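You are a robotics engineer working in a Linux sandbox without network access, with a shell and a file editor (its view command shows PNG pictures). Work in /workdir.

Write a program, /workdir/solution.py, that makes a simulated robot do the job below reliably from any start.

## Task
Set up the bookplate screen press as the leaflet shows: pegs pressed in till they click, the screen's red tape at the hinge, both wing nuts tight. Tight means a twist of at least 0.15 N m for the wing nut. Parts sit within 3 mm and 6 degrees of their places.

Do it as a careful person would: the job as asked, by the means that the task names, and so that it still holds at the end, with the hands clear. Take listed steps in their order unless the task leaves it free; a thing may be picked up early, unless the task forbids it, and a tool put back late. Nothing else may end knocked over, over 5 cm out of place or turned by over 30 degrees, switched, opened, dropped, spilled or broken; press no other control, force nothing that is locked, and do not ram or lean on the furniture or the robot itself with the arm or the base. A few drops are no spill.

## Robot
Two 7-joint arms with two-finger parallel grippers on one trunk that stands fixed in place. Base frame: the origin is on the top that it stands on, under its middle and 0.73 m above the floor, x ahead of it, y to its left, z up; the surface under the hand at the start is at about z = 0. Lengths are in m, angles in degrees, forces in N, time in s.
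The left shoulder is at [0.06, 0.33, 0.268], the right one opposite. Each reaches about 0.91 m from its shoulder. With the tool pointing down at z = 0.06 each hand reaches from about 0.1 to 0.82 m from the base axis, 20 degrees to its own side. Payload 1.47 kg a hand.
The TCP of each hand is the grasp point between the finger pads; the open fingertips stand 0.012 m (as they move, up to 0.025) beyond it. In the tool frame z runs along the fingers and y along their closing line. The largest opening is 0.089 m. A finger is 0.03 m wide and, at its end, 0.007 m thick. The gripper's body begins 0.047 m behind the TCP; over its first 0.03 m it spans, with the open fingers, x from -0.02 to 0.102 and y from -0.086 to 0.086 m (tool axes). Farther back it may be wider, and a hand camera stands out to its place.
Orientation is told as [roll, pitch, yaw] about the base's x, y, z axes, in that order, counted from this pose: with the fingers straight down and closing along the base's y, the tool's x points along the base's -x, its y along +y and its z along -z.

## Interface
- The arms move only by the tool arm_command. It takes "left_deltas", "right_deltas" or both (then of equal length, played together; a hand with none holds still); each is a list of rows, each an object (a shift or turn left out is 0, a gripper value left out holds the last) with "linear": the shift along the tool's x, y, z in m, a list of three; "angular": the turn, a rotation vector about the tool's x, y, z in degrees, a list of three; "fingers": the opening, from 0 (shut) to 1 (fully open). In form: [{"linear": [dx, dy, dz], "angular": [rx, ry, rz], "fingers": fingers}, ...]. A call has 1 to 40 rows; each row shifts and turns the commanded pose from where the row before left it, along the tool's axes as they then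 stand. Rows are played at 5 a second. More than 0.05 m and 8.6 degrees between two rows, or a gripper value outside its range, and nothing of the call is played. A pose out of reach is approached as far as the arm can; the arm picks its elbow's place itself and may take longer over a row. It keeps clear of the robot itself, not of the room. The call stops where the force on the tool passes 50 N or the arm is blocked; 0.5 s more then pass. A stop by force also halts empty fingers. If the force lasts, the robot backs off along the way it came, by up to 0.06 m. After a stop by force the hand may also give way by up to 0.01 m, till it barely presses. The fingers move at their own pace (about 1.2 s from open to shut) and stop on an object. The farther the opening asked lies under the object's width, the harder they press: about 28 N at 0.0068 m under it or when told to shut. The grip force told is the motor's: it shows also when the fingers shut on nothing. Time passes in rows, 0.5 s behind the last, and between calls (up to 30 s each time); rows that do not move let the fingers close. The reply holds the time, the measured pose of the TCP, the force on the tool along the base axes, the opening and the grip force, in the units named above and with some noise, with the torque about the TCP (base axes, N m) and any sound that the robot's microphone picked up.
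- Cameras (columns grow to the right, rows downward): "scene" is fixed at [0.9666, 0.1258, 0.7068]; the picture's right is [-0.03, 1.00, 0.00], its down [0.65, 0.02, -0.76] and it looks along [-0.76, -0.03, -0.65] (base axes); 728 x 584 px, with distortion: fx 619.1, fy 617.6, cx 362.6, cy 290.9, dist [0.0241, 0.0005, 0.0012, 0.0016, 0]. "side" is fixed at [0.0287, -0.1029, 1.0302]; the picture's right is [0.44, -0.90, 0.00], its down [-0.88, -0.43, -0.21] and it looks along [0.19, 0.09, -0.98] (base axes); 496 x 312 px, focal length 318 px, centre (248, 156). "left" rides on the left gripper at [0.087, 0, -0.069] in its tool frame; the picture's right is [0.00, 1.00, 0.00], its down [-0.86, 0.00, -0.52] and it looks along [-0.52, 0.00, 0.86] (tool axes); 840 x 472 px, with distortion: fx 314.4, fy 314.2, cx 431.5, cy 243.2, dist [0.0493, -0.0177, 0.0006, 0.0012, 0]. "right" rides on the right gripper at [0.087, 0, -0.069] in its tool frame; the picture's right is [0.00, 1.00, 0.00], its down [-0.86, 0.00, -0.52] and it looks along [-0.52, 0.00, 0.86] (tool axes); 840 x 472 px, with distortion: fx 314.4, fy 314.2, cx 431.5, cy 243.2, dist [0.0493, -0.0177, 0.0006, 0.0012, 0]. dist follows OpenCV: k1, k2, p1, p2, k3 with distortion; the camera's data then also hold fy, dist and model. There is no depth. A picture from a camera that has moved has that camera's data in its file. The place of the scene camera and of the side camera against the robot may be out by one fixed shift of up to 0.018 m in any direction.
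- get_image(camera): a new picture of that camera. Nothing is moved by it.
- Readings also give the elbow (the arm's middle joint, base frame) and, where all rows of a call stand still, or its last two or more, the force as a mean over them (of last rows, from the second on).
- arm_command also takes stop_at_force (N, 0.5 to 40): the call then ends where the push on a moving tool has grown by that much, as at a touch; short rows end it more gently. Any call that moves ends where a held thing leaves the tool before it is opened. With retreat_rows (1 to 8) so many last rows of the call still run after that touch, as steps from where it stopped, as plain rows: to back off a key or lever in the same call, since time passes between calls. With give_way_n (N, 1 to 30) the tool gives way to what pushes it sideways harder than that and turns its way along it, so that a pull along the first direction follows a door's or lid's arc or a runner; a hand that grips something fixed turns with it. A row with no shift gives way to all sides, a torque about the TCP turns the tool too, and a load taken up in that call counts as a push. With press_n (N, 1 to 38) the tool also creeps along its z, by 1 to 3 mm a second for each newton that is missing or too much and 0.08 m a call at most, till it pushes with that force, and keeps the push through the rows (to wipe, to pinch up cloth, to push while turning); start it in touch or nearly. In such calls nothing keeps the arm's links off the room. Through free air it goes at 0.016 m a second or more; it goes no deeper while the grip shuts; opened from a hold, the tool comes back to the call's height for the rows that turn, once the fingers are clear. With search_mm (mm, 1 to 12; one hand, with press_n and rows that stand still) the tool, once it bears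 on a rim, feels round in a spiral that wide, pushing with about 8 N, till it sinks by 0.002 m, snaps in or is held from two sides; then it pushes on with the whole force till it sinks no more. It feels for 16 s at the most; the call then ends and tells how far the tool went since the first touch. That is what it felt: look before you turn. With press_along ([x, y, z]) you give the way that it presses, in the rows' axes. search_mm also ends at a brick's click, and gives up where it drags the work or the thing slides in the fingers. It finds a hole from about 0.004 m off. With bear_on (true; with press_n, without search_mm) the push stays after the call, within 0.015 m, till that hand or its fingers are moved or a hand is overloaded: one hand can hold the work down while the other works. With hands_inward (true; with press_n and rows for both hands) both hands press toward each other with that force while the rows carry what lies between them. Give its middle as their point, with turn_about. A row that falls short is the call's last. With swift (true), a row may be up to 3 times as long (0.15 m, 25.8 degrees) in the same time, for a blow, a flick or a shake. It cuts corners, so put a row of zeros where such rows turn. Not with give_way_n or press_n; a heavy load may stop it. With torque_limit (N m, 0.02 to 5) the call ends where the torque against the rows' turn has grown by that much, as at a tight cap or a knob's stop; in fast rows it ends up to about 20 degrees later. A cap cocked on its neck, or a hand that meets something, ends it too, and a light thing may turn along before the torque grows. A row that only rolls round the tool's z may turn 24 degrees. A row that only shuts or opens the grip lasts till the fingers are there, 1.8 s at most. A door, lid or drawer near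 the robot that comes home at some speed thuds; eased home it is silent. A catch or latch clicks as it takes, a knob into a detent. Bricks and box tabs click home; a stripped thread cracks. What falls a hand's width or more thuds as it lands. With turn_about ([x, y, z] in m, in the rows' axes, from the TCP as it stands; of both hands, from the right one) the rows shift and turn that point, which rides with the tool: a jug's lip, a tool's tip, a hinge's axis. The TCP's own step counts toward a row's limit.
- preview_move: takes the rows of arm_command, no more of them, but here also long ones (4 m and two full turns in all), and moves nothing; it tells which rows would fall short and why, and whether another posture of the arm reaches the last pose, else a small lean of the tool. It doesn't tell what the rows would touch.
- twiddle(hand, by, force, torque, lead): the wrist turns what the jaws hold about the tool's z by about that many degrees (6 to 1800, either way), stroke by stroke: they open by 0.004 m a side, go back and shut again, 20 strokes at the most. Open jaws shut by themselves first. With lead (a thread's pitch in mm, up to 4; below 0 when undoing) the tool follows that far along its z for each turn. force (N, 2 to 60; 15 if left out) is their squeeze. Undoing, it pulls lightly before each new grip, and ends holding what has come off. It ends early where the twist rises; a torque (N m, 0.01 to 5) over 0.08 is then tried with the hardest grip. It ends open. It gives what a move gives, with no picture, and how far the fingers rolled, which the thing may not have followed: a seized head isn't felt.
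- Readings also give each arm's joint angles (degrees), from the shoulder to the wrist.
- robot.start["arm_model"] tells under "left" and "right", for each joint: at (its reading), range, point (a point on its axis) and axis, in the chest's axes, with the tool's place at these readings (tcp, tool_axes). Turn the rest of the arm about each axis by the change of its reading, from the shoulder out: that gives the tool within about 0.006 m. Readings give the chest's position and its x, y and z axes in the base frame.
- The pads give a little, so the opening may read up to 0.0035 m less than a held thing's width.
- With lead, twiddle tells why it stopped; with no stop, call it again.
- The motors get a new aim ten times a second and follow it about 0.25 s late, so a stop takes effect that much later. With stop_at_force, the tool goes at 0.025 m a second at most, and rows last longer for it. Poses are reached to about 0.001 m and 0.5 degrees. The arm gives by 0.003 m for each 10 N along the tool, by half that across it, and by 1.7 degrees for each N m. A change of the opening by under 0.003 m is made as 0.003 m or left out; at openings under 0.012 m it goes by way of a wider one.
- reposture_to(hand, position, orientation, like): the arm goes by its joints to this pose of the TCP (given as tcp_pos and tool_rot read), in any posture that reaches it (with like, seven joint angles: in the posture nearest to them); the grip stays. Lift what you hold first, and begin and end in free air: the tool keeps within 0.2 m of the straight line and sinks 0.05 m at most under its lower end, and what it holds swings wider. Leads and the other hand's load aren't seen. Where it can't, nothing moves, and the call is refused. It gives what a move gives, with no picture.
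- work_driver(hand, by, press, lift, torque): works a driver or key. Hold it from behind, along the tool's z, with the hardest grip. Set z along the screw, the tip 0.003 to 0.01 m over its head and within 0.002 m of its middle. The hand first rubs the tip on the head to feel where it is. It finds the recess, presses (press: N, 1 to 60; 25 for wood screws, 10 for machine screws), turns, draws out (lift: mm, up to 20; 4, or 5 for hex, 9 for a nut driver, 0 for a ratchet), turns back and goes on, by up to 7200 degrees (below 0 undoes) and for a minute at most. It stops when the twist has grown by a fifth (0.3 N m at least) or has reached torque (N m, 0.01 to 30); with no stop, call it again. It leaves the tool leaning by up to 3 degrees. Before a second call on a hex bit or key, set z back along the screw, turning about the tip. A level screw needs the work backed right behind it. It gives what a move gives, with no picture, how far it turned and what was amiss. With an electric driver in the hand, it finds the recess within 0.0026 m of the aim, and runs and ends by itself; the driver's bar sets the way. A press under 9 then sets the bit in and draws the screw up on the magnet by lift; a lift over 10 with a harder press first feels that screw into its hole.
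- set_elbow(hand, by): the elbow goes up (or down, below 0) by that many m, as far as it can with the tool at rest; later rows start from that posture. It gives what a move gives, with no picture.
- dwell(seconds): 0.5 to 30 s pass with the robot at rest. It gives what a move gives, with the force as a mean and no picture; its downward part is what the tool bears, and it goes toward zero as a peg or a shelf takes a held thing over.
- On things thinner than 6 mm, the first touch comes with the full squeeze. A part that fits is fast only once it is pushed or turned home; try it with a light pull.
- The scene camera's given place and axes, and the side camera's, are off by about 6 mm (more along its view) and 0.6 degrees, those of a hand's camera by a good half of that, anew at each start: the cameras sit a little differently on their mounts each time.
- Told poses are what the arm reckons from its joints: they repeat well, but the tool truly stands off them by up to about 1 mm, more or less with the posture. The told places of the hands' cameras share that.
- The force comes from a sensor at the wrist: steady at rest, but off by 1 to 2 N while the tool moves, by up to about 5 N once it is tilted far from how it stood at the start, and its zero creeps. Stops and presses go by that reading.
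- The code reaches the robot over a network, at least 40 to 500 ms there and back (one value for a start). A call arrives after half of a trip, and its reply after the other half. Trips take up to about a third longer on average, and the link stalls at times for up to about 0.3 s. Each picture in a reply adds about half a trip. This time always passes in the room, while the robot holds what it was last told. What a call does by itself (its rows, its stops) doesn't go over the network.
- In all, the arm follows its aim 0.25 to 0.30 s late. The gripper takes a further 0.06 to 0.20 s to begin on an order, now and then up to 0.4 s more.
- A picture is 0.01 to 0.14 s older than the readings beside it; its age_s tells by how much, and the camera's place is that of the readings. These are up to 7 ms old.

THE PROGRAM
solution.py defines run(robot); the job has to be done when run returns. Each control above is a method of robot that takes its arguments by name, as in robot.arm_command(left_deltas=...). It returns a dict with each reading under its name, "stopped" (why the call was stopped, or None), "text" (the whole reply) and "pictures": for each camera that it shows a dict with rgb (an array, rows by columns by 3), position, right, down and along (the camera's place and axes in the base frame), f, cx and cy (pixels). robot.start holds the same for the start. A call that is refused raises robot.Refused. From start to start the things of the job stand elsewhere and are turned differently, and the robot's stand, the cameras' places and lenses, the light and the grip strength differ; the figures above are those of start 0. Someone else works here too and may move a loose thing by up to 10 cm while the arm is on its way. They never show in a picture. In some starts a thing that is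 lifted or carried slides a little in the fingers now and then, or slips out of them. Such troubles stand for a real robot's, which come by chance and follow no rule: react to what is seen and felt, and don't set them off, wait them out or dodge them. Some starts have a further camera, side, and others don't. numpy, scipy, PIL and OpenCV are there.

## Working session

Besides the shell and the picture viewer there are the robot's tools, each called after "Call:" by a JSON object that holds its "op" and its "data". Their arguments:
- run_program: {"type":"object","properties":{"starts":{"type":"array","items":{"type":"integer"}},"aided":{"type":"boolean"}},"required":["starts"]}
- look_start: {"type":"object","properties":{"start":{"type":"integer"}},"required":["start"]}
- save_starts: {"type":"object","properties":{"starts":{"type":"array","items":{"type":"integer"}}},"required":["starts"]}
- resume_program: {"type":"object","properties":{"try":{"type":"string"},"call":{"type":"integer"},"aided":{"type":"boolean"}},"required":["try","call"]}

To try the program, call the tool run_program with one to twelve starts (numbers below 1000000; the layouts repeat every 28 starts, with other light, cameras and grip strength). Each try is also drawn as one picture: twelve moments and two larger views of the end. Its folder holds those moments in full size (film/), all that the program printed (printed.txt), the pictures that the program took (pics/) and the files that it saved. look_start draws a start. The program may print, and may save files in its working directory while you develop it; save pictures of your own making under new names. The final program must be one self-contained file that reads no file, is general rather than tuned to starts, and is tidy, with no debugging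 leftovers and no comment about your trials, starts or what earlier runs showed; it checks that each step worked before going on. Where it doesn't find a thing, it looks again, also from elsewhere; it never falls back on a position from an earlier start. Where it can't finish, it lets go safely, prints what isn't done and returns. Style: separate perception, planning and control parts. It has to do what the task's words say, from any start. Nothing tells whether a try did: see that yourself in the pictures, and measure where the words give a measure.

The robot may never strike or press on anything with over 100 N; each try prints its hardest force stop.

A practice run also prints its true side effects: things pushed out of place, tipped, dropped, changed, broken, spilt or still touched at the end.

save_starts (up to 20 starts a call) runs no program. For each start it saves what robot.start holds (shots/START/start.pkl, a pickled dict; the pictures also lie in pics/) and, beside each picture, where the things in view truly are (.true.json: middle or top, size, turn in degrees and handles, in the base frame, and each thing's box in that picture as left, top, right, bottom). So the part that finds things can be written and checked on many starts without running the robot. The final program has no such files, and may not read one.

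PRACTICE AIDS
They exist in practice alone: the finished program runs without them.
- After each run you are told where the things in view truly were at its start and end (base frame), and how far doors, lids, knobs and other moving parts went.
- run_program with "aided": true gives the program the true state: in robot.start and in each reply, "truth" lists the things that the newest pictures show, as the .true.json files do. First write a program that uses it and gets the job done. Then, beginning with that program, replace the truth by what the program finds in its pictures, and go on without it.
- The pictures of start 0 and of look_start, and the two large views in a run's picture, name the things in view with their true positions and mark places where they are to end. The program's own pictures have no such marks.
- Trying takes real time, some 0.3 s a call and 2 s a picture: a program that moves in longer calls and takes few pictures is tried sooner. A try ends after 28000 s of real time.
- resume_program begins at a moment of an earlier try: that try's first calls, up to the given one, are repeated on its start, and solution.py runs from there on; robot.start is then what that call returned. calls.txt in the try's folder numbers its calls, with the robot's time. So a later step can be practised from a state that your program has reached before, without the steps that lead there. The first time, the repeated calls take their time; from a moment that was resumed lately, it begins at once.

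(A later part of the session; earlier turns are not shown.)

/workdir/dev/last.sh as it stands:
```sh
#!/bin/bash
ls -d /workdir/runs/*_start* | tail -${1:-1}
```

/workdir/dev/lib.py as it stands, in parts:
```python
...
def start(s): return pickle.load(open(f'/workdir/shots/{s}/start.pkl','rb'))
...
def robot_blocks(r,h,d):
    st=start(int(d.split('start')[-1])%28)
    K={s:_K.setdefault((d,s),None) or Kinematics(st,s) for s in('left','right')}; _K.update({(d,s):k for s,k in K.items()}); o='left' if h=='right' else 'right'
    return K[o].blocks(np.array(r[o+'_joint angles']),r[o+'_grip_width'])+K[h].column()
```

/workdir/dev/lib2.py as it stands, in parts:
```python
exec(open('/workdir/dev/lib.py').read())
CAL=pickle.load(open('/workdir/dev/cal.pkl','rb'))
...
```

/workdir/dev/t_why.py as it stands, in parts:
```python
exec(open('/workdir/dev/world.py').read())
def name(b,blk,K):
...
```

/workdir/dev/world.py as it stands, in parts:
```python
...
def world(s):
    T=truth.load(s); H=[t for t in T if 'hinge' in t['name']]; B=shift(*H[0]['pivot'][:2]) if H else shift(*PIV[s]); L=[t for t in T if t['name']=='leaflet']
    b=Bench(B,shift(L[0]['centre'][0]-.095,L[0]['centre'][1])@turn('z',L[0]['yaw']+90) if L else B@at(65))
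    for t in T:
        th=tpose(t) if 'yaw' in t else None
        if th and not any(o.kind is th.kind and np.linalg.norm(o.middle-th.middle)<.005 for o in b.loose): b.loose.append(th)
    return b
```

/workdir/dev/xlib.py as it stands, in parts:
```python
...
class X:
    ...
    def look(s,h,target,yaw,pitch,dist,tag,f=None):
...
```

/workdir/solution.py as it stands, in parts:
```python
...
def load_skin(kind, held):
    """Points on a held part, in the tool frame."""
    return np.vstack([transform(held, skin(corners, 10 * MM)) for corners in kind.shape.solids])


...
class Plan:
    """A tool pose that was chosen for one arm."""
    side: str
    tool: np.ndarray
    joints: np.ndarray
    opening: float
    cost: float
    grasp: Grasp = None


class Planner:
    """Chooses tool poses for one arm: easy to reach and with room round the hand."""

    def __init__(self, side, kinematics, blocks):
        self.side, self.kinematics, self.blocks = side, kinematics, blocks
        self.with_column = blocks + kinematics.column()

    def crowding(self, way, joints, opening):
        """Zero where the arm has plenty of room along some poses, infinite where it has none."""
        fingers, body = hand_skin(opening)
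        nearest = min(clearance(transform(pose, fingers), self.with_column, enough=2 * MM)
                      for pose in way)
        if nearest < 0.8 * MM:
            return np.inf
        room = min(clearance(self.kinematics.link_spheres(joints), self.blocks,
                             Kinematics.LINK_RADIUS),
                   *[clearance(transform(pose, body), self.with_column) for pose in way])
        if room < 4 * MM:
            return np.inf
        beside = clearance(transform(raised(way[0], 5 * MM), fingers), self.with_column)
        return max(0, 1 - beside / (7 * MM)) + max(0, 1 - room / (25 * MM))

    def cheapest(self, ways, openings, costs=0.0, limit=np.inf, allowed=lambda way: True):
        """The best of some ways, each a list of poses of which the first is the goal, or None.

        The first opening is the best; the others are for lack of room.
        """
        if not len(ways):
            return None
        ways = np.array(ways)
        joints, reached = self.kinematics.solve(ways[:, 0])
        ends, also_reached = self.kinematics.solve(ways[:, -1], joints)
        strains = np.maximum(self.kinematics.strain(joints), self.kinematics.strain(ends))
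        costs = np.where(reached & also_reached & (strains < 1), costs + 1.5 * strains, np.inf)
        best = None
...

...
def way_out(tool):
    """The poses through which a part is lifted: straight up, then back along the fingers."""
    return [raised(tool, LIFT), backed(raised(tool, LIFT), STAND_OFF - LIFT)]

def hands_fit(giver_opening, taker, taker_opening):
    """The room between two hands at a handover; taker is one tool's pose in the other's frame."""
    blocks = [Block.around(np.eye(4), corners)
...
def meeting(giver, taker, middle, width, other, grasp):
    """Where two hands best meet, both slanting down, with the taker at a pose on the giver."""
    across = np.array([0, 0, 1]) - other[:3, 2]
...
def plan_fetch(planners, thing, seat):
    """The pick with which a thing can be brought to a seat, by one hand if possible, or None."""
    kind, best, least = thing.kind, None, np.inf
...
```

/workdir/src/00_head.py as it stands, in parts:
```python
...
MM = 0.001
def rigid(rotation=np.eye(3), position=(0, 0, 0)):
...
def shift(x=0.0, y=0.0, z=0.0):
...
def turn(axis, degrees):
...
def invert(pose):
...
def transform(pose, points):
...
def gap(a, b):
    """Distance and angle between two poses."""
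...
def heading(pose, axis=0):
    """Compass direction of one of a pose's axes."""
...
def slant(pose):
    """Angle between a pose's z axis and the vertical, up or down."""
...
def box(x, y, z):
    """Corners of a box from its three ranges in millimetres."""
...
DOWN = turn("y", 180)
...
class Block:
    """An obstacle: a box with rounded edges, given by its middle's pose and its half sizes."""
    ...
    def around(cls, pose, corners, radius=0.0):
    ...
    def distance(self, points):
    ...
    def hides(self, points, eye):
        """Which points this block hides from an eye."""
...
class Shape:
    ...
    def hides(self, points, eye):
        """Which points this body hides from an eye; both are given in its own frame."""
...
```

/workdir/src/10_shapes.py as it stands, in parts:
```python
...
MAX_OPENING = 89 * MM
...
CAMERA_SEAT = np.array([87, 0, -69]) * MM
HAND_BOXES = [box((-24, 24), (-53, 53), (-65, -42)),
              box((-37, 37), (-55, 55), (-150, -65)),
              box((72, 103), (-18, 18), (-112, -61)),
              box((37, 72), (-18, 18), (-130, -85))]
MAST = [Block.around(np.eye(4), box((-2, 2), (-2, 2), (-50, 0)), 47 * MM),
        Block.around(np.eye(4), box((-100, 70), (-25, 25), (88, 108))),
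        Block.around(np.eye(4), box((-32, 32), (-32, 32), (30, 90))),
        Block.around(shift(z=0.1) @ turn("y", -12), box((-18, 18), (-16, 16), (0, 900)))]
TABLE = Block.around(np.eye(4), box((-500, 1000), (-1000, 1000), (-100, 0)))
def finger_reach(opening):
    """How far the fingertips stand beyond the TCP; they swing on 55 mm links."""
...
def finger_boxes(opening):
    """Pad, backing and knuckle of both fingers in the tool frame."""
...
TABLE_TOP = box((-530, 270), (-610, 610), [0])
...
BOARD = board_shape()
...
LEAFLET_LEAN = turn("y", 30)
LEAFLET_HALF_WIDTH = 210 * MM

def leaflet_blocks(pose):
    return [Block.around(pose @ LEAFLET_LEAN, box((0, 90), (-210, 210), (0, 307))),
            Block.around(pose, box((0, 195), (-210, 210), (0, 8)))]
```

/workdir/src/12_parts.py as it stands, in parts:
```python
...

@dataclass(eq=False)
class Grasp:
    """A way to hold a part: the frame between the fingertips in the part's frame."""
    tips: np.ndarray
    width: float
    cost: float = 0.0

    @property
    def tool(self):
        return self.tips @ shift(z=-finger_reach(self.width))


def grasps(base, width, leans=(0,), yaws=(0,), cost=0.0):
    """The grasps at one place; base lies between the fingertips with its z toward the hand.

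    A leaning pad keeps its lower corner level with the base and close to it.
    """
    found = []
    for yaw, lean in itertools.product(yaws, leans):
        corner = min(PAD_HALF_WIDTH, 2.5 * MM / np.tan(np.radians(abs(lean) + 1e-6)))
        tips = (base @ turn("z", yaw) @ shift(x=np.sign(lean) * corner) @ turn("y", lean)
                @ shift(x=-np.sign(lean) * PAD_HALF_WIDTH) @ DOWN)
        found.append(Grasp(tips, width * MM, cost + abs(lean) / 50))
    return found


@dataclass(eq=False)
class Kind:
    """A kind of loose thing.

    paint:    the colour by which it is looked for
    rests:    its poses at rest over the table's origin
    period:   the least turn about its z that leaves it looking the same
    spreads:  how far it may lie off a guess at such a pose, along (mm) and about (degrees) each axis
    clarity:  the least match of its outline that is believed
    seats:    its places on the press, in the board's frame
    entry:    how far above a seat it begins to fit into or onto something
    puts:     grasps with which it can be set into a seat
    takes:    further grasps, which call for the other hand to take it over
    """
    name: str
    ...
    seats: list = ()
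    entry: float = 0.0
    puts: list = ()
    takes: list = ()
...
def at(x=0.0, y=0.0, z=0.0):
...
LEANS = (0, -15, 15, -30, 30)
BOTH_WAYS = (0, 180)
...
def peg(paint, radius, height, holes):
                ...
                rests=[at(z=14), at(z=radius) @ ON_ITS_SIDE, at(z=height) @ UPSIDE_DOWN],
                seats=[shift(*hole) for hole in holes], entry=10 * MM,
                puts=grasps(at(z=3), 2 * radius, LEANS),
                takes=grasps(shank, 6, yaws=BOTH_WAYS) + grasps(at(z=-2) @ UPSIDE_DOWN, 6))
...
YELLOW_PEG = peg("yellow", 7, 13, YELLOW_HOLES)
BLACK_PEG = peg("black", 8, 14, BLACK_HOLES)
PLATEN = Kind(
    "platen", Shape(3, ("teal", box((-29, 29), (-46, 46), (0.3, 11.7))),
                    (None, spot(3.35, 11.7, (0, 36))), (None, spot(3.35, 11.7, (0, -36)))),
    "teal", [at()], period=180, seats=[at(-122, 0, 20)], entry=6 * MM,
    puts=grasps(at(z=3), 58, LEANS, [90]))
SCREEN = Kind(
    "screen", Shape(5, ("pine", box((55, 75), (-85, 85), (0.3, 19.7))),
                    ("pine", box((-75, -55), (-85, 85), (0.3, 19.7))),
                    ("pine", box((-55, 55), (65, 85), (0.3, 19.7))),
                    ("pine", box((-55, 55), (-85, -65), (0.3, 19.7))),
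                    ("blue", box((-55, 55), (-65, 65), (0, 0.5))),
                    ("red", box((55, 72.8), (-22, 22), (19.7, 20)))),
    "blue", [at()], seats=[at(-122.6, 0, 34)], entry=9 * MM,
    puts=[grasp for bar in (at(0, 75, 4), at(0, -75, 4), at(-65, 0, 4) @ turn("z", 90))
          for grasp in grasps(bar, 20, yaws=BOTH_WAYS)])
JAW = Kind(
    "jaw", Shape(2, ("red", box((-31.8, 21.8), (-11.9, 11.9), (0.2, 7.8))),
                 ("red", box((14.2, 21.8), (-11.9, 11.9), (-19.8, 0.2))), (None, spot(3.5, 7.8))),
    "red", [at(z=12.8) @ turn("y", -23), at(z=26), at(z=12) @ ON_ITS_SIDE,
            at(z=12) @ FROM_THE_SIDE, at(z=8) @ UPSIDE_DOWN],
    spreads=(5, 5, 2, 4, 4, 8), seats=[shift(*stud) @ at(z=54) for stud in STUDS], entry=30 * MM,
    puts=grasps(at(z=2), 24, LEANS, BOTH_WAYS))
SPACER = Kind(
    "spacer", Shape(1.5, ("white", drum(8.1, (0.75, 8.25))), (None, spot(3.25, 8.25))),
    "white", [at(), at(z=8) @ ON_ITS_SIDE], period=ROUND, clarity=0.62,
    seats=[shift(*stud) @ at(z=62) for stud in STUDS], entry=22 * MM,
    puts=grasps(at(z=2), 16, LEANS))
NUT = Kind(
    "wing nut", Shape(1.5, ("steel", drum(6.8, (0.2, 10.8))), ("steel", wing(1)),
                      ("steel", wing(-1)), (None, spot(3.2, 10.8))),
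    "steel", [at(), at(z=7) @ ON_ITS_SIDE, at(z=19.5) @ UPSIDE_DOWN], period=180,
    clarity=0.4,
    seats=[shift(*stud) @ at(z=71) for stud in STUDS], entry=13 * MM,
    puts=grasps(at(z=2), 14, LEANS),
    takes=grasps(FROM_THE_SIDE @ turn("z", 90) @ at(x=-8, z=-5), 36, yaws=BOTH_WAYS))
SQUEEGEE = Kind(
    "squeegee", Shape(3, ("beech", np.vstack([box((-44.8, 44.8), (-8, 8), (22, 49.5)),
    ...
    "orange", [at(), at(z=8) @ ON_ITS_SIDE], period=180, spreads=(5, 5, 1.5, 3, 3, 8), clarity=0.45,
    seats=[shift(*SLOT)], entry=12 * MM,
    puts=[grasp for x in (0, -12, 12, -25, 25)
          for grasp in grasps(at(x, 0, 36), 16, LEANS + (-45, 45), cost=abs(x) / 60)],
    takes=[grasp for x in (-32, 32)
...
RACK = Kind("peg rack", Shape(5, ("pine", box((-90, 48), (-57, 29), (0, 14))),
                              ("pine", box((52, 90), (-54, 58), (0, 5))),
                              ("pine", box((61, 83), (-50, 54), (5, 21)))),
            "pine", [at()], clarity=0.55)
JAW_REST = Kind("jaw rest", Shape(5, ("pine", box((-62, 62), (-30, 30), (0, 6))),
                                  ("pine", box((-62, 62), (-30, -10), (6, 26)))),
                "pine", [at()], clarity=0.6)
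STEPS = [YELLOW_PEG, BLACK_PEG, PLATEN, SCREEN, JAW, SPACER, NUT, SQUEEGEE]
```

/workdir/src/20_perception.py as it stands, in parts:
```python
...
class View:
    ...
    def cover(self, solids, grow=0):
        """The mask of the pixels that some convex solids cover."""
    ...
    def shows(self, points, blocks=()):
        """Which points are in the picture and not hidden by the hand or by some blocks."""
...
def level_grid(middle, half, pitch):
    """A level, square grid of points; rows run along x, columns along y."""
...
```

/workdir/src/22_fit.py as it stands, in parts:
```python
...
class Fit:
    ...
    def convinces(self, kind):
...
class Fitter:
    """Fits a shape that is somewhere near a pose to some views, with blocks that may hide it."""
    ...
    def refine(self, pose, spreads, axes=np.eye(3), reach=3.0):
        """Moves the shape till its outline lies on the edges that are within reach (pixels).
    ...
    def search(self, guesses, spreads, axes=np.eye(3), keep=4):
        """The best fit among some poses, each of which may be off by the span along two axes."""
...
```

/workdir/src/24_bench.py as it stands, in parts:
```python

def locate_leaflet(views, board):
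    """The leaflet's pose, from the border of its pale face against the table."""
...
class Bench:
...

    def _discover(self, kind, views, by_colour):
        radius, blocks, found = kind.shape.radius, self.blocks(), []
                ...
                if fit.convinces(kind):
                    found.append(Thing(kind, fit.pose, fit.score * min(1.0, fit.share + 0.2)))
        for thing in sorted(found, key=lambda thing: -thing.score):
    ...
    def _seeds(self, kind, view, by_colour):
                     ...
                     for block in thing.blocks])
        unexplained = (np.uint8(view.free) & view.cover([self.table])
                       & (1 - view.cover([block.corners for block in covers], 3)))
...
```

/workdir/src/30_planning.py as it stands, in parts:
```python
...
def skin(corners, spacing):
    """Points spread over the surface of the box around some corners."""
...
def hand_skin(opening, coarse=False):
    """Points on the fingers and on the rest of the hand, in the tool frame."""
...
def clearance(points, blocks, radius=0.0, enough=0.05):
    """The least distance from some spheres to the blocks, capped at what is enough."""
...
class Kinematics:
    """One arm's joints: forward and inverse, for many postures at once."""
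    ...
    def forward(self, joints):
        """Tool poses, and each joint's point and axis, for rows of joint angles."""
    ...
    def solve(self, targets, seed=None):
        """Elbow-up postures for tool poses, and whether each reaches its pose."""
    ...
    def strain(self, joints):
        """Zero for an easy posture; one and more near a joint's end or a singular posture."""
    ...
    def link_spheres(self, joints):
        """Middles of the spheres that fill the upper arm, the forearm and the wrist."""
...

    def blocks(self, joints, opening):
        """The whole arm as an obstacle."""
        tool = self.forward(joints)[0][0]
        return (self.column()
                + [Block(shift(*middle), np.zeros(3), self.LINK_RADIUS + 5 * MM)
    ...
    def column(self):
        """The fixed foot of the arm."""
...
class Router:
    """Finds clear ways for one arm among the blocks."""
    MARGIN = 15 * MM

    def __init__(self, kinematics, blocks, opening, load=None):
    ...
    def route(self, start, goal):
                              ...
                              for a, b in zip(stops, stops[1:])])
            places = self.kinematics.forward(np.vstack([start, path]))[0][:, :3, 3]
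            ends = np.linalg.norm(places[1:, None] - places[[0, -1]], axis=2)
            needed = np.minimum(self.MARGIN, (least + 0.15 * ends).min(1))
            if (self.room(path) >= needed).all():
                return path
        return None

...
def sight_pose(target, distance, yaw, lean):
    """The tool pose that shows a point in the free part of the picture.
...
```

```bash
cd /workdir && sed -e 's/F\[[^]]*\] M\[[^]]*\] w[^ ]*//' $(dev/last.sh)/trace.txt | cut -c1-250
```

```text
1 3.6 arm_c l 15 {} p[199.9 519.4 259.7] r[-0.2, 0.2, 100.0]  q[ -14  -58  -27  150  -23   85 -107] {}
# plan [ -54.  -50.   -0.  151.    0.   79. -134.]
2 4.8 set_e l 0 {'by': 0.1} p[199.8 519.6 259.5] r[0.0, 0.1, 99.9]  q[ -34  -52  -14  151  -11   80 -121] {'left hand out of reach, approached as far as the arm can': 'row 1'}
3 5.8 set_e l 0 {'by': 0.1} p[199.9 519.8 259.7] r[-0.1, 0.1, 99.9]  q[ -44  -51   -7  151   -6   79 -127] {'left hand out of reach, approached as far as the arm can': 'row 1'}
4 9.4 arm_c r 15 {} p[ 199.5 -520.   259.4] r[0.1, 0.2, -100.1]  q[  -7  -61  -31  149  -27   88 -103] {}
# plan [ -54.  -50.    0.  151.    0.   79. -134.]
5 10.8 set_e r 0 {'by': 0.1} p[ 200.1 -519.8  259.7] r[0.0, 0.2, -100.0]  q[ -46  -50   -5  151   -4   79 -129] {'right hand out of reach, approached as far as the arm can': 'row 1'}
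6 11.7 set_e r 0 {'by': 0.1} p[ 199.9 -519.9  260. ] r[0.0, 0.2, -100.0]  q[ -46  -50   -6  151   -4   79 -129] {'right hand out of reach, approached as far as the arm can': 'row 1'}
7 15.9 arm_c l 17 {} p[299.9  49.3 160.4] r[0.0, 0.1, 19.9]  q[   5  -19   43  143   17   52 -124] {}
# plan [  49.  -14.   -0.  144.    0.   50. -111.]
8 17.0 set_e l 0 {'by': 0.1} p[299.9  50.1 160. ] r[0.0, 0.1, 20.0]  q[  21  -16   28  144   10   51 -118] {'left hand out of reach, approached as far as the arm can': 'row 1'}
9 17.9 set_e l 0 {'by': 0.1} p[300.   49.9 160.3] r[0.0, 0.1, 20.0]  q[  20  -16   28  143   10   51 -118] {'left hand out of reach, approached as far as the arm can': 'row 1'}
10 26.5 arm_c l 40 {} p[320.9 409.8 139.3] r[0.0, -0.2, -77.8]  q[-47 -38  31 162  23  55  66] {}
11 30.6 arm_c l 18 {} p[220.6 499.5 120.1] r[-0.1, 0.4, 39.9]  q[-81 -50  39 169  34  60 147] {}
# plan [-47. -42.   0. 171.   0.  51. 173.]
12 32.0 set_e l 0 {'by': 0.1} p[220.9 499.7 120.1] r[-0.2, 0.1, 40.2]  q[-51 -42   5 171   5  52 170] {'left hand out of reach, approached as far as the arm can': 'row 1'}
13 32.9 set_e l 0 {'by': 0.1} p[220.8 499.7 120. ] r[-0.2, 0.1, 40.2]  q[-51 -42   5 171   5  52 170] {'left hand out of reach, approached as far as the arm can': 'row 1'}
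14 36.6 arm_c l 15 {} p[420.2 100.1 140.3] r[0.0, 25.2, -40.0]  q[ 32  18   2 108  -3  80 176] {}
# plan [ 34.  18.   0. 108.  -3.  79. 175.]
15 37.5 set_e l 0 {'by': 0.1} p[420.2 100.  140.5] r[-0.1, 25.1, -40.0]  q[ 32  18   2 108  -3  80 176] {'left hand out of reach, approached as far as the arm can': 'row 1'}
16 38.4 set_e l 0 {'by': 0.1} p[420.2 100.1 140.5] r[-0.1, 25.1, -40.0]  q[ 32  18   2 108  -3  80 176] {'left hand out of reach, approached as far as the arm can': 'row 1'}
17 44.8 arm_c l 29 {} p[200.6 520.3 259.8] r[0.0, 0.0, 99.9]  q[ 10 -71 -38 148 -36  97 -90] {}
# plan [ -54.  -50.   -0.  151.    0.   79. -134.]
18 46.5 set_e l 0 {'by': 0.1} p[201.  520.2 260.3] r[0.2, 0.0, 100.0]  q[ -52  -50   -1  151   -1   79 -133] {}
19 47.4 set_e l 0 {'by': 0.1} p[201.  520.2 260.2] r[0.1, 0.0, 100.0]  q[ -52  -50   -1  151   -1   79 -132] {'left hand out of reach, approached as far as the arm can': 'row 1'}
21 48.3 arm_c l 1 {} p[201.  520.  270.1] r[0.1, 0.0, 100.0]  q[ -52  -50   -1  149   -1   80 -132] {}
```

```bash
cd /workdir
python3 - <<'E'
import re
p='src/12_parts.py'; s=open(p).read()
s=s.replace('''    """A way to hold a part: the frame between the fingertips in the part's frame."""
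    tips: np.ndarray
    width: float
    cost: float = 0.0
''','''    """A way to hold a part: the frame between the fingertips in the part's frame.

    The slack is what a part that lies askew between the fingers adds to its width.
    """
    tips: np.ndarray
    width: float
    cost: float = 0.0
    slack: float = 0.0
''')
s=s.replace('''def grasps(base, width, leans=(0,), yaws=(0,), cost=0.0):''','''def grasps(base, width, leans=(0,), yaws=(0,), cost=0.0, slack=0.0):''')
s=s.replace('''Grasp(tips, width * MM, cost + abs(lean) / 50))''','''Grasp(tips, width * MM, cost + abs(lean) / 50, slack * MM))''')
s=s.replace('''    entry:    how far above a seat it begins to fit into or onto something
''','''    rims:     heights above a seat at which it catches if it is off to one side, the top one first
    play:     the height above a seat at which a light push leaves it
''')
s=s.replace('''    entry: float = 0.0
''','''    rims: tuple = ()
    play: float = 0.0
''')
s=s.replace('''entry=10 * MM,
                puts=grasps(at(z=3), 2 * radius, LEANS),''','''rims=(10 * MM,), play=4 * MM,
                puts=grasps(at(z=5), 2 * radius, LEANS),''')
s=s.replace("entry=6 * MM,","rims=(13 * MM, 6 * MM),").replace("entry=9 * MM,","rims=(9 * MM,),").replace(" entry=30 * MM,\n    puts","\n    rims=(30 * MM, 7 * MM), puts").replace("entry=22 * MM,","rims=(22 * MM,),").replace("entry=13 * MM,","rims=(13 * MM,), play=6.7 * MM,").replace("entry=12 * MM,","rims=(12 * MM,),")
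s=s.replace("for grasp in grasps(bar, 20, yaws=BOTH_WAYS)])","for grasp in grasps(bar, 20, LEANS, BOTH_WAYS)])")
s=s.replace("LEANS + (-45, 45), cost=abs(x) / 60)","LEANS, cost=abs(x) / 60)")
s=s.replace('''STEPS = [''','''

@dataclass(eq=False)
class Load:
    """A thing in a hand: its pose in the tool frame and the opening at which it is held."""
    kind: Kind
    pose: np.ndarray
    width: float


STEPS = [''')
open(p,'w').write(s)

p='src/30_planning.py'; s=open(p).read()
s=s.replace('''    def blocks(self, joints, opening):
        """The whole arm as an obstacle."""
        tool = self.forward(joints)[0][0]
        return''','''    def blocks(self, joints, tool, opening):
        """The whole arm as an obstacle."""
        return''')
s=s.replace('''    """Finds clear ways for one arm among the blocks."""
    MARGIN = 15 * MM
''','''    """Finds clear ways for one arm among the blocks, high enough to pass over unseen things."""
    MARGIN, CRUISE = 15 * MM, 75 * MM
''')
s=s.replace('''            places = self.kinematics.forward(np.vstack([start, path]))[0][:, :3, 3]
            ends = np.linalg.norm(places[1:, None] - places[[0, -1]], axis=2)
            needed = np.minimum(self.MARGIN, (least + 0.15 * ends).min(1))
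            if (self.room(path) >= needed).all():
                return path
''','''            tools = self.kinematics.forward(np.vstack([start, path]))[0]
            from_ends = tools[1:, None, :3, 3] - tools[[0, -1], :3, 3]
            lowest = (tools[:, 2, :3] @ self.points.T).min(1) + tools[:, 2, 3]
            climb = lowest[[0, -1]] - 3 * MM + np.linalg.norm(from_ends[..., :2], axis=2)
            needed = (least + 0.15 * np.linalg.norm(from_ends, axis=2)).min(1)
            if ((lowest[1:] >= np.minimum(self.CRUISE, climb.min(1) - 10 * MM)).all()
                    and (self.room(path) >= np.minimum(self.MARGIN, needed)).all()):
                return path
''')
open(p,'w').write(s.rstrip()+'\n')
E
cat > src/32_choice.py <<'E'


STAND_OFF = 45 * MM
LIFT = 16 * MM
HOVER = 10 * MM
HANDOVER_GAP = 9 * MM


def raised(pose, height):
    return shift(z=height) @ pose


def backed(tool, distance):
    return tool @ shift(z=-distance)


def way_out(tool):
    """The poses through which a part is lifted: straight up, then back along the fingers."""
    return [raised(tool, LIFT), backed(raised(tool, LIFT), STAND_OFF - LIFT)]


def load_skin(load):
    """Points on a held part, in the tool frame."""
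    return np.vstack([transform(load.pose, skin(corners, 10 * MM))
                      for corners in load.kind.shape.solids])


def nominal_load(kind, grasp):
    return Load(kind, invert(grasp.tool), grasp.width)


def seating_tools(load, seat):
    """The tool poses with which a held part sits in a seat."""
    return [seat @ twin @ invert(load.pose) for twin in load.kind.twins]


def nearest(poses, pose):
    """Of some poses, the one that is turned least from another."""
    return max(poses, key=lambda other: np.trace(other[:3, :3].T @ pose[:3, :3]))


@dataclass
class Plan:
    """A tool pose that was chosen for one arm."""
    side: str
    tool: np.ndarray
    joints: np.ndarray
    opening: float
    cost: float
    grasp: Grasp = None


def cheapest_of(plans):
    return min(filter(None, plans), key=lambda plan: plan.cost, default=None)


class Planner:
    """Chooses tool poses for one arm: easy to reach and with room round the hand.

    Poses near the shunned ones, which have failed before, count as dearer.
    """

    def __init__(self, side, kinematics, blocks, shunned=()):
        self.side, self.kinematics, self.blocks, self.shunned = side, kinematics, blocks, shunned
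        self.with_column = blocks + kinematics.column()

    def crowding(self, way, joints, opening):
        """Zero where the arm has plenty of room along some poses, infinite where it has none."""
        fingers, body = hand_skin(opening)
        if any(clearance(transform(pose, fingers), self.with_column, enough=2 * MM) < 0.8 * MM
               for pose in way):
            return np.inf
        room = min(clearance(self.kinematics.link_spheres(joints), self.blocks,
                             Kinematics.LINK_RADIUS),
                   *[clearance(transform(pose, body), self.with_column) for pose in way])
        if room < 4 * MM:
            return np.inf
        beside = clearance(transform(raised(way[0], 5 * MM), fingers), self.with_column)
        return max(0, 1 - beside / (7 * MM)) + max(0, 1 - room / (25 * MM))

    def cheapest(self, ways, openings, costs=0.0, limit=np.inf, allowed=lambda way: True):
        """The best of some ways, each a list of poses of which the first is the goal, or None.

        The first opening is the best; the others are for lack of room.
        """
        if not len(ways):
            return None
        ways = np.array(ways)
        joints, reached = self.kinematics.solve(ways[:, 0])
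        ends, also_reached = self.kinematics.solve(ways[:, -1], joints)
        strains = np.maximum(self.kinematics.strain(joints), self.kinematics.strain(ends))
        costs = np.where(reached & also_reached & (strains < 1), costs + 1.5 * strains, np.inf)
        for failed in self.shunned:
            costs += [2 * np.all(np.less(gap(way[0], failed), (20 * MM, 12))) for way in ways]
        best = None
        for k in np.argsort(costs):
            if costs[k] >= limit:
                break
            for rank, opening in enumerate(openings if allowed(ways[k]) else ()):
                cost = costs[k] + 0.3 * rank + self.crowding(ways[k], joints[k], opening)
                if cost < limit:
                    best, limit = Plan(self.side, ways[k, 0], joints[k], opening, cost), cost
                if cost < costs[k] + 0.4:
                    break
        return best

    def sight(self, target, distance, yaw, lean):
        """A pose from which the camera has a free view of a point, if possible the one asked."""
        def unhidden(way):
            eye = transform(way[0], CAMERA_SEAT)
            points = level_grid(target + (0, 0, 10 * MM), 12 * MM, 12 * MM).reshape(-1, 3)
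            return not any(block.hides(points, eye).any() and block.distance(target) > 8 * MM
                           for block in self.with_column)

        swerves = list(itertools.product(range(-160, 181, 20), (0, -15, 15, 30)))
        ways = [[sight_pose(target, distance, yaw + round_by, lean + lean_by)]
                for round_by, lean_by in swerves]
        return self.cheapest(ways, [MAX_OPENING], np.abs(swerves).sum(1) / 150, allowed=unhidden)

    def pick(self, thing, grasp, limit=np.inf, near=None):
        """The best way to apply a grasp to a thing, if need be near a given tool pose."""
        def lifts_freely(way):
            load = load_skin(Load(thing.kind, invert(way[0]) @ thing.pose, grasp.width))
            return all(clearance(transform(pose, load), self.with_column, enough=4 * MM) > 3 * MM
                       for pose in way_out(way[0]))

        tools = [thing.pose @ twin @ grasp.tool for twin in thing.kind.twins]
        ways = [[backed(tool, STAND_OFF * share) for share in (0, 0.4, 1)] + way_out(tool)
                for tool in tools if tool[2, 2] < -0.6 and abs(tool[2, 1]) < 0.15
                and (near is None or np.all(np.less(gap(tool, near), (12 * MM, 12))))]
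        openings = [round(min(MAX_OPENING, grasp.width + grasp.slack + gain * MM), 3)
                    for gain in (14, 7)]
        plan = self.cheapest(ways, openings, grasp.cost, limit, lifts_freely)
        return plan and replace(plan, grasp=grasp)

    def put(self, load, seat):
        """The best way to set a held part into a seat."""
        ways = [[raised(tool, (load.kind.rims[0] + HOVER) * share) for share in (0, 0.5, 1)]
                for tool in seating_tools(load, seat)]
        return self.cheapest(ways, [round(load.width + gain * MM, 3) for gain in (8, 4)])

    def set_down(self, load, rest, places, costs):
        """The best way to lay a held part on one of some places; rest is how it lies at the origin."""
        tools = [shift(*place) @ turn("z", yaw) @ rest @ invert(load.pose)
                 for place in places for yaw in range(0, 360, 30)]
        return self.cheapest([[raised(tool, MM), *way_out(tool)] for tool in tools],
                             [round(min(MAX_OPENING, load.width + 14 * MM), 3)],
                             np.repeat(costs, 12))

    def screw(self, nut):
        """The tool pose halfway through a stroke of half a turn on a nut; the camera faces out."""
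        away = nut[:3, 3] - self.kinematics.base
        tool = (shift(*nut[:3, 3]) @ turn("z", 180 + np.degrees(np.arctan2(away[1], away[0])))
                @ NUT_GRIP.tool)
        way = [tool @ turn("z", angle) for angle in (0, -45, 45, -90, 90)]
        return self.cheapest([way], [WING_ROOM])


def hands_fit(giver_opening, taker, taker_opening):
    """The room between two hands at a handover; taker is one tool's pose in the other's frame."""
    blocks = [Block.around(np.eye(4), corners)
              for corners in finger_boxes(giver_opening) + HAND_BOXES]
    fingers, body = hand_skin(taker_opening)
    return min(min(clearance(transform(backed(taker, back), fingers), blocks),
                   clearance(transform(backed(taker, back), body), blocks) - 8 * MM)
               for back in (0, 15 * MM, STAND_OFF))


def plan_handover(giver, taker, load, seat):
    """Plans for two arms by which a held part passes to a grasp that can seat it, or None."""
    options = []
    for grasp in (grasp for grasp in load.kind.puts if slant(grasp.tips) < 1):
        put = taker.put(nominal_load(load.kind, grasp), seat)
        for twin in load.kind.twins if put else ():
            other = load.pose @ twin @ grasp.tool
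            if np.abs(other[:3, 1]).max() > 0.992:
                room = hands_fit(load.width + HANDOVER_GAP, other, grasp.width + HANDOVER_GAP)
                blind = other[2, 0] < -0.5
                if room > MM:
                    options.append((put.cost + grasp.cost + blind - min(room / (10 * MM), 0.5),
                                    other, grasp))
    best, least = None, np.inf
    for cost, other, grasp in sorted(options, key=lambda option: option[0])[:4]:
        give, take = meeting(giver, taker, load, other, grasp)
        if give and (total := cost + give.cost + take.cost) < least:
            best, least = (give, replace(take, grasp=grasp, cost=total)), total
    return best


def meeting(giver, taker, load, other, grasp):
    """Where two hands best meet, both slanting down, with the taker at a pose on the giver."""
    across = np.array([0, 0, 1]) - other[:3, 2]
    up = -np.array([0, 0, 1]) - other[:3, 2]
    up = up if np.linalg.norm(up) > 0.3 else np.array([1.0, 0, 0])
    axes = np.array([across, np.cross(up, across), np.cross(across, np.cross(up, across))])
    frame = rigid((axes / np.linalg.norm(axes, axis=1, keepdims=True)).T,
                  transform(load.pose, load.kind.shape.middle))
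    toward = 90 * np.sign(taker.kinematics.base[1])
    tools = np.array([shift(x, y, z) @ turn("z", toward + yaw) @ turn("x", roll) @ invert(frame)
                      for x in (0.2, 0.26, 0.32) for y in (-0.08, 0, 0.08) for z in (0.11, 0.15)
                      for yaw in (-50, -25, 0, 25, 50) for roll in (-25, 0, 25)])
    costs = tools[:, 2, 3]
    for planner, poses in ((giver, tools), (taker, tools @ other)):
        joints, reached = planner.kinematics.solve(poses)
        costs = costs + np.where(reached, planner.kinematics.strain(joints), np.inf)
    for tool in tools[np.argsort(costs)[:40]]:
        plans = [planner.cheapest([[pose, backed(pose, 2 * STAND_OFF)]],
                                  [round(width + HANDOVER_GAP, 3)], limit=1.5)
                 for planner, pose, width in ((giver, tool, load.width),
                                              (taker, tool @ other, grasp.width))]
        if all(plans):
            return plans
    return None, None


def plan_fetch(planners, thing, seat):
    """The pick with which a thing can be brought to a seat, by one hand if possible, or None."""
    kind, best, least = thing.kind, None, np.inf
    for grasp in sorted(kind.puts, key=lambda grasp: grasp.cost):
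        for planner in planners:
            pick = planner.pick(thing, grasp, least)
            put = pick and planner.put(nominal_load(kind, grasp), seat)
            if put and pick.cost + put.cost < least:
                best, least = pick, pick.cost + put.cost
    if best:
        return best
    for grasp in kind.takes:
        for planner, other in (planners, planners[::-1]):
            pick = planner.pick(thing, grasp, least)
            passing = pick and plan_handover(planner, other, nominal_load(kind, grasp), seat)
            if passing and pick.cost + passing[1].cost < least:
                best, least = pick, pick.cost + passing[1].cost
    return best


def loose_grasps(thing):
    """Grasps from all round that will do for moving a thing, though they may turn it a little."""
    corners = transform(thing.pose, thing.kind.shape.corners)
    height = max(corners[:, 2].min() + 2.5 * MM, corners[:, 2].max() - 22 * MM)
    _, sides, along = cv2.minAreaRect(np.float32(corners[:, :2] / MM))
    along += 90 * (sides[1] > sides[0])
    for skew in range(-90, 90, 15):
        base = shift(*thing.middle[:2], height) @ turn("z", along + skew)
        span = 2 * np.abs(transform(invert(base), corners)[:, 1]).max() / MM
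        if span < MAX_OPENING / MM - 7:
            yield from grasps(invert(thing.pose) @ base, min(sides), LEANS + (-45, 45), BOTH_WAYS,
                              abs(skew) / 40, span - min(sides))


def plan_shift(planners, thing):
    """The best pick with which a thing can be moved to another place on the table, or None."""
    best = None
    for grasp in sorted([*thing.kind.puts, *loose_grasps(thing)], key=lambda grasp: grasp.cost):
        for planner in planners:
            if not best or grasp.cost < best.cost:
                best = planner.pick(thing, grasp, best.cost if best else np.inf) or best
    return best


def free_places(planners, bench, kind, shun):
    """Roomy places on the table within easy reach of both arms, away from a point, with costs."""
    grid = bench.grid * (1, 1, 0)
    blocks = bench.blocks() + bench.walls
    blocks += [block for planner in planners for block in planner.kinematics.column()]
    room = np.min([block.distance(grid + (0, 0, height)) for block in blocks
                   for height in (5 * MM, 90 * MM)], axis=0)
    room = np.minimum(room, bench.inset(grid)) - kind.shape.radius
    reaches = np.array([np.linalg.norm((grid - planner.kinematics.base)[:, :2], axis=1)
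                        for planner in planners])
    costs = (2 * np.maximum(0, 1 - room / (55 * MM)) + 10 * np.maximum(0, 0.27 - reaches.min(0))
             + 2 * np.maximum(0, reaches.max(0) - 0.6) + 3 * np.maximum(0, reaches.min(0) - 0.5))
    fit = (room > 12 * MM) & (np.linalg.norm((grid - shun)[:, :2], axis=1) > kind.shape.radius + 0.04)
    order = np.flatnonzero(fit)[np.argsort(costs[fit])][:30]
    return grid[order], costs[order]


def probe_offsets(radius):
    """Small shifts round a middle, the middle first, with which to feel for a hole."""
    angles = np.radians([0, 180, 60, 240, 120, 300])
    return [np.zeros(2), *(radius * np.c_[np.cos(angles), np.sin(angles)])]
E
python3 - <<'E'
p='/workdir/src/12_parts.py'; s=open(p).read()
s=s.replace('''SQUEEGEE = Kind(''','''NUT_GRIP, = grasps(at(z=3), 14)
WING_ROOM = 46 * MM
THREAD_LEAD = 1.2 * MM
SQUEEGEE = Kind(''')
open(p,'w').write(s)

p='/workdir/src/24_bench.py'; s=open(p).read()
head=s[:s.index('@dataclass(eq=False)\nclass Thing')]
s=head+'''@dataclass(eq=False)
class Thing:
    """A thing, where it was last seen, how clearly, in which views and on what level."""
    kind: Kind
    pose: np.ndarray
    score: float = 0.0
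    views: list = ()
    floor: float = 0.0

    @property
    def middle(self):
        return transform(self.pose, self.kind.shape.middle)

    @property
    def blocks(self):
        return self.kind.shape.blocks(self.pose)

    def overlaps(self, other):
        """Whether two things take the same room, so that one of them must be a mistake."""
        sizes = self.kind.shape.radius, other.kind.shape.radius
        alike = bool(self.kind.seats) == bool(other.kind.seats)
        return alike and max(sizes) < 2.5 * min(sizes) and (
            np.linalg.norm((self.middle - other.middle)[:2]) < 0.6 * max(sizes))


def fit_resting(kind, sight, views, span, others, floor=0.0):
    """The best fit of a thing that rests somehow on a line of sight, given by two points."""
    guesses = []
    for rest in kind.rests:
        middle = transform(shift(z=floor) @ rest, kind.shape.middle)
        place = sight[0] + (sight[1] - sight[0]) * (middle - sight[0])[2] / (sight[1] - sight[0])[2]
        period = kind.period if slant(rest) < 1 else 360
        guesses += [shift(*place) @ turn("z", yaw) @ shift(*-middle) @ shift(z=floor) @ rest
                    for yaw in range(0, max(1, period - 9), 10)]
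    return Fitter(kind.shape, guesses[0], views, others, span).search(guesses, kind.spreads)


def fit_load(view, load, height_known=False):
    """Where a held part is in the tool frame now; it may have slid or swung between the pads.

    One picture does not tell a shift along the line of sight, so the part is taken to have slid
    downward unless its height is known from a touch.
    """
    pose, shape = view.tool @ load.pose, load.kind.shape
    axes = turn("z", heading(view.tool, 1) - 90)[:3, :3]
    spreads = (2, 1, 0.2, 0.5, 3, 0.5) if height_known else (0.5, 1, 2, 0.5, 3, 0.5)
    fitter = Fitter(shape, pose, [view])
    fit = fitter.refine(pose, spreads, axes)
    grip = rigid(axes, transform(view.tool, (0, 0, finger_reach(load.width) - 5 * MM)))
    slides = np.arange(-3, 13, 1.5)[:, None] * MM * (axes[:, 0] if height_known else (0, 0, -1))
    guesses = [shift(*slide) @ grip @ turn("y", swing) @ invert(grip) @ pose
               for slide in slides for swing in range(-30, 31, 6)]
    slid = fitter.refine(max(map(fitter.judge, guesses), key=lambda fit: fit.score).pose,
                         spreads, axes)
    return invert(view.tool) @ (slid if slid.score > fit.score + 0.08 else fit).pose


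class Bench:
    """What is known of the press, of the things round it and of the room.

    Till the board is found, the leaflet and the wall cover all the places where they may stand.
    """
    SEARCH_ORDER = [SCREEN, PLATEN, JAW, YELLOW_PEG, BLACK_PEG, RACK, JAW_REST, SPACER, NUT,
                    SQUEEGEE]

    def __init__(self, free_to_y):
        self.board, self.loose, self.fitted = None, [], []
        self.leaflet = leaflet_blocks(shift(0.46), 0.5)
        self.walls = [Block.around(shift(0.37, free_to_y), box((0, 600), (-400, 0), (0, 900)))]

    def set_board(self, board):
        """Lays out the room round the board, which stands at the same place in it at first."""
        self.board, self.table = board, board
        self.leaflet = leaflet_blocks(board @ at(55), 0.29)
        self.walls = [Block.around(board, box((-40, 600), (-1000, -600), (0, 900))),
                      Block.around(board, box((270, 600), (-900, 900), (0, 900)))]
        grid = transform(board, level_grid((-0.15, 0, 8 * MM), 0.6, 25 * MM)).reshape(-1, 3)
        self.grid = grid[self.inset(grid) > 0]
        self.seen = np.zeros(len(self.grid))

    def inset(self, points):
        """How far some points lie inside the table's edge."""
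        local = transform(invert(self.table), points)[:, :2]
        return np.minimum(local - TABLE_TOP.min(0)[:2], TABLE_TOP.max(0)[:2] - local).min(1)

    def fitted_blocks(self):
        return [block for part in self.fitted
                for block in part.kind.shape.blocks(self.board @ part.pose)]

    def press_blocks(self):
        return [] if self.board is None else BOARD.blocks(self.board) + self.fitted_blocks()

    def loose_blocks(self, but=None):
        return [block for thing in self.loose if thing is not but for block in thing.blocks]

    def blocks(self, but=None):
        """Everything that stands on the table."""
        return MAST + self.leaflet + self.press_blocks() + self.loose_blocks(but)

    def known(self, kind):
        return [thing for thing in self.loose if thing.kind is kind]

    def missing(self, kind):
        """How many things of a kind are neither on the press nor known to lie somewhere."""
        return max(1, len(kind.seats)) - sum(t.kind is kind for t in self.loose + self.fitted)

    def doubt(self, place):
        """Marks the surroundings of a place as wanting a new look."""
        away = np.linalg.norm((self.grid - place)[:, :2], axis=1)
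        self.seen = np.where(away < 0.16, np.minimum(self.seen, 6 * (away - 0.16)), self.seen)

    def next_to_see(self, reachable):
        """The middle of the patch of open table that most wants a look; it then counts as tried."""
        bare = np.min([block.distance(self.grid) for block in self.blocks() + self.walls], 0) > 0
        want = np.exp(-2 * self.seen) * bare * reachable(self.grid)
        near = np.linalg.norm(self.grid[:, None, :2] - self.grid[:, :2], axis=2) < 0.08
        best = ((near @ want) * np.sqrt(want)).argmax()
        self.seen += 0.3 * near[best]
        return self.grid[best]

    def measure_board(self, views, blocks=()):
        """The board's pose as the arm that took some close views reckons it there, or None."""
        fitter = Fitter(BOARD, self.board, views, [*self.fitted_blocks(), *self.loose_blocks(),
                                                   *blocks], span=25 * MM)
        spreads = (2, 2, 0.7, 0.15, 0.15, 0.7)
        fit = max((fitter.refine(self.board, spreads, reach=reach) for reach in (3, 8)),
                  key=lambda fit: fit.edge)
        if fit.edge < BOARD_CLARITY:
            fit = fitter.search([self.board @ turn("z", yaw) for yaw in range(-6, 7, 3)], spreads)
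        if fit.edge < BOARD_CLARITY:
            return None
        self.board = shift(*fit.pose[:2, 3]) @ turn("z", heading(fit.pose))
        return fit.pose

    def remeasure(self, thing, view):
        """Measures a thing anew in a close view; tells whether it is still there."""
        kind, others = thing.kind, self.blocks(but=thing)
        close = Fitter(kind.shape, thing.pose, [view], others)
        sight, span = (view.eye, thing.middle), 0.4 * kind.shape.radius + 4 * MM
        views = [view, *thing.views]
        joint = max(Fitter(kind.shape, thing.pose, views, others).refine(thing.pose, kind.spreads),
                    fit_resting(kind, sight, views, span, others, thing.floor),
                    key=lambda fit: fit.score)
        fit = close.refine(joint.pose, np.minimum(kind.spreads, (2, 2, 0.5, 2, 2, 4)))
        alone = fit_resting(kind, sight, [view], span, others, thing.floor)
        if alone.score > fit.score + 0.15:
            fit, views = alone, [view]
        if not fit.convinces(kind):
            self.forget(thing)
            return False
        thing.pose, thing.score, thing.views = fit.pose, fit.score, views[:2]
        return True

    def forget(self, thing):
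        self.loose.remove(thing)
        self.doubt(thing.middle)

    def review(self, view):
        """Forgets the things that a view should show and does not; then looks for missing ones."""
        for thing in list(self.loose):
            if view.shows(thing.middle[None])[0] and np.linalg.norm(view.eye - thing.middle) < 0.4:
                fitter = Fitter(thing.kind.shape, thing.pose, [view], self.blocks(but=thing))
                fit = fitter.refine(thing.pose, thing.kind.spreads, reach=5)
                if fit.share > 0.7 and fit.score < 0.55 * thing.score:
                    self.forget(thing)
        self.discover([view])

    def discover(self, views):
        """Looks in some views for all the things that are missing."""
        for by_colour in (True, False):
            for kind in self.SEARCH_ORDER:
                if self.missing(kind):
                    self._discover(kind, views, by_colour)
        for view in views:
            closeness = np.minimum(1, (0.27 / np.linalg.norm(self.grid - view.eye, axis=1)) ** 2)
            self.seen += closeness * view.shows(self.grid, self.blocks() + view.robot)

'''+s[s.index('    def _discover('):]
s=s.replace('''                    found.append(Thing(kind, fit.pose, fit.score * min(1.0, fit.share + 0.2)))''','''                    found.append(Thing(kind, fit.pose, fit.score * min(1.0, fit.share + 0.2),
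                                       [view] + witnesses))''')
s=s.replace("view.cover([self.table])","view.cover([transform(self.table, TABLE_TOP)])")
s=s.replace('''def locate_leaflet(views, board):''','''BOARD_CLARITY = 0.25


def locate_leaflet(views, board):''')
open(p,'w').write(s)

p='/workdir/src/10_shapes.py'; s=open(p).read()
s=s.replace('''def leaflet_blocks(pose):
    return [Block.around(pose @ LEAFLET_LEAN, box((0, 90), (-210, 210), (0, 307))),
            Block.around(pose, box((0, 195), (-210, 210), (0, 8)))]''','''def leaflet_blocks(pose, half_width=LEAFLET_HALF_WIDTH):
    across = (-half_width / MM, half_width / MM)
    return [Block.around(pose @ LEAFLET_LEAN, box((0, 90), across, (0, 307))),
            Block.around(pose, box((0, 195), across, (0, 8)))]''')
open(p,'w').write(s)

p='/workdir/dev/world.py'; s=open(p).read()
s=s.replace("b=Bench(B,shift(L[0]['centre'][0]-.095,L[0]['centre'][1])@turn('z',L[0]['yaw']+90) if L else B@at(65))","b=Bench(-.42); b.set_board(B); b.leaflet=leaflet_blocks(shift(L[0]['centre'][0]-.095,L[0]['centre'][1])@turn('z',L[0]['yaw']+90) if L else B@at(70))")
open(p,'w').write(s)
p='/workdir/dev/lib.py'; s=open(p).read()
s=s.replace("K[o].blocks(np.array(r[o+'_joint angles']),r[o+'_grip_width'])","K[o].blocks(np.array(r[o+'_joint angles']),rigid(Rotation.from_euler('xyz',r[o+'_tool_rot'],degrees=True).as_matrix(),r[o+'_tcp_pos'])@DOWN,r[o+'_grip_width'])")
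open(p,'w').write(s)
E
cat > dev/t_plan.py <<'E'
exec(open('/workdir/dev/world.py').read())
for s in map(int,sys.argv[1:]):
    b=world(s); st=start(s); K={h:Kinematics(st,h) for h in('left','right')}; t0=time.time(); out=[]
    PK={h:shift(.2,sg*.52,.26)@turn('z',sg*100)@DOWN for h,sg in(('left',1),('right',-1))}
    PB={h:K[h].blocks(K[h].solve(PK[h])[0][0],PK[h],.089) for h in K}
    pl=lambda th:[Planner(h,K[h],b.blocks(th)+b.walls+[TABLE]+PB[o]) for h,o in(('left','right'),('right','left'))]
    for kind in STEPS:
        for seat in kind.seats:
            for att in range(3):
                ths=b.known(kind)
                if not ths: out.append('?'+kind.name[:3]); break
                ps=[(plan_fetch(pl(th),th,b.board@seat),th) for th in ths]; ps=[p for p in ps if p[0]]
                if ps:
                    p,th=min(ps,key=lambda k:k[0].cost); P=pl(th)
                    txt=f'{kind.name[:3]} {p.side[0]}{p.cost:.1f}'+(f'/{slant(p.tool):.0f}°' if slant(p.tool)>1 else '')
                    if p.grasp in kind.takes:
                        Q=P if p.side=='left' else P[::-1]; h=plan_handover(*Q,nominal_load(kind,p.grasp),b.board@seat); txt+=f'>H{h[1].cost:.1f}'; c=p.cost+h[1].cost
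                    else: c=P[p.side!='left'].put(nominal_load(kind,p.grasp),b.board@seat).cost; txt+='>%.1f'%c; c+=p.cost
                    if c>1.5 or att: out.append(txt)
                    b.loose.remove(th); break
                th=ths[0]; p=plan_shift(pl(th),th)
                if not p: out.append(f'!!{kind.name} {th.middle*1e3}'); b.loose.remove(th); break
                b.loose.remove(th); P=pl(None); ld=Load(kind,invert(p.tool)@th.pose,p.grasp.width); rest=shift(*-th.middle[:2])@th.pose
                d=P[p.side!='left'].set_down(ld,rest,*free_places(P,b,kind,th.middle))
                if not d: out.append(f'!!down {kind.name}'); break
                t2=Thing(kind,d.tool@ld.pose); b.loose.append(t2); out.append(f'[S {kind.name[:3]} {(th.middle[:2]*1e3).round()} {p.side[0]}{p.cost:.1f}/{slant(p.tool):.0f}° sl{p.grasp.slack*1e3:.0f}->{(t2.middle[:2]*1e3).round()} {d.cost:.1f}]')
            b.fitted.append(Thing(kind,seat))
            if kind is NUT:
                c=cheapest_of([P.screw(b.board@seat) for P in pl(None)])
                if not c or c.cost>.6: out.append(f'screw {c and c.cost}')
    print(s,' '.join(out),'%.0fs'%(time.time()-t0),flush=True)
E
export OMP_NUM_THREADS=1; (timeout 560 python3 dev/t_plan.py $(seq 0 2 27) > /tmp/p0.txt 2>&1 &) ; timeout 560 python3 dev/t_plan.py $(seq 1 2 27) > /tmp/p1.txt 2>&1; sleep 5; cat /tmp/p0.txt /tmp/p1.txt | sort -n
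```

```text
0  14s
1 [S jaw [128. 414.] r1.7/45° sl-0->[332. 280.] 0.1] jaw l0.0/23°>0.2 17s
2 [S bla [109. -26.] l0.5/15° sl0->[232. -95.] 0.0] bla l0.0>H-0.5 [S jaw [168. 339.] r0.3/15° sl-0->[257. -95.] 0.0] jaw l0.1/23°>0.2 12s
3 [S bla [60. 68.] r0.8/30° sl0->[257. -95.] 0.0] bla l0.0>H-0.5 13s
4 [S win [ 631. -382.] r0.4/15° sl-0->[232.  80.] 0.0] win l0.3>H-0.5 [S squ [ 190. -493.] r0.9/30° sl0->[382.  55.] 0.0] squ r0.0>H-0.1 13s
5  20s
6 ?spa 10s
7  20s
8 [S squ [ 81. -15.] l1.7/45° sl43->[ 382. -145.] 0.0] squ l0.0>0.0 20s
9 [S win [ 591. -106.] r2.6/30° sl21->[ 432. -120.] 0.0] win l0.0>H-0.5 15s
10 [S jaw [130. 422.] l1.4/30° sl-0->[182. -70.] 0.0] jaw r0.3/8°>0.1 [S jaw [150. 250.] r1.4/15° sl-0->[257. -45.] 0.0] jaw r0.0/23°>0.2 21s
11  12s
12 [S win [ 498. -198.] l0.7/0° sl-0->[ 307. -195.] 0.0] win l0.3>H-0.5 !!wing nut [ 518.  -111.     9.8] 26s
13 [S bla [ 72. -43.] l1.3/30° sl0->[ 332. -195.] 0.0] bla l0.0>H-0.5 [S pla [ 90. 466.] l2.1/30° sl22->[182. -70.] 0.0] pla l0.6/30°>0.3 !!spacer [ 528.  -147.     4.5] 50s
14 [S jaw [157. 285.] r1.8/15° sl40->[332. -70.] 0.0] jaw r0.1/23°>0.2 21s
15  15s
16 jaw r1.1/7°>1.0 [S jaw [178. 495.] l0.6/30° sl-0->[157. -45.] 0.0] jaw r0.4/8°>0.1 16s
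17 [S jaw [164. 433.] r1.2/30° sl15->[ 432. -245.] 0.2] jaw r0.0/23°>0.2 13s
18  14s
19 [S bla [98.  0.] l2.1/30° sl10->[382. -95.] 0.0] bla l0.0>H-0.5 19s
20 jaw l1.6/8°>0.1 13s
21 [S win [ 551. -406.] r0.2/0° sl-0->[407. 155.] 0.0] win l0.1>H-0.5 13s
22  14s
23 [S bla [ 132. -403.] r1.8/30° sl0->[232. 105.] 0.0] bla r0.0>H-0.5 ?jaw [S win [ 430. -265.] l1.8/30° sl-0->[432. 130.] 0.0] win l0.0>H-0.5 24s
24 [S bla [ 215. -371.] l0.3/15° sl-0->[332.  30.] 0.0] bla r0.0>H-0.5 jaw r0.2/23°>1.3 ?spa ?spa 14s
25  17s
26  13s
27 [S jaw [ -2. 418.] l2.8/45° sl27->[207. -95.] 0.7] jaw r0.0/23°>0.2 25s
```

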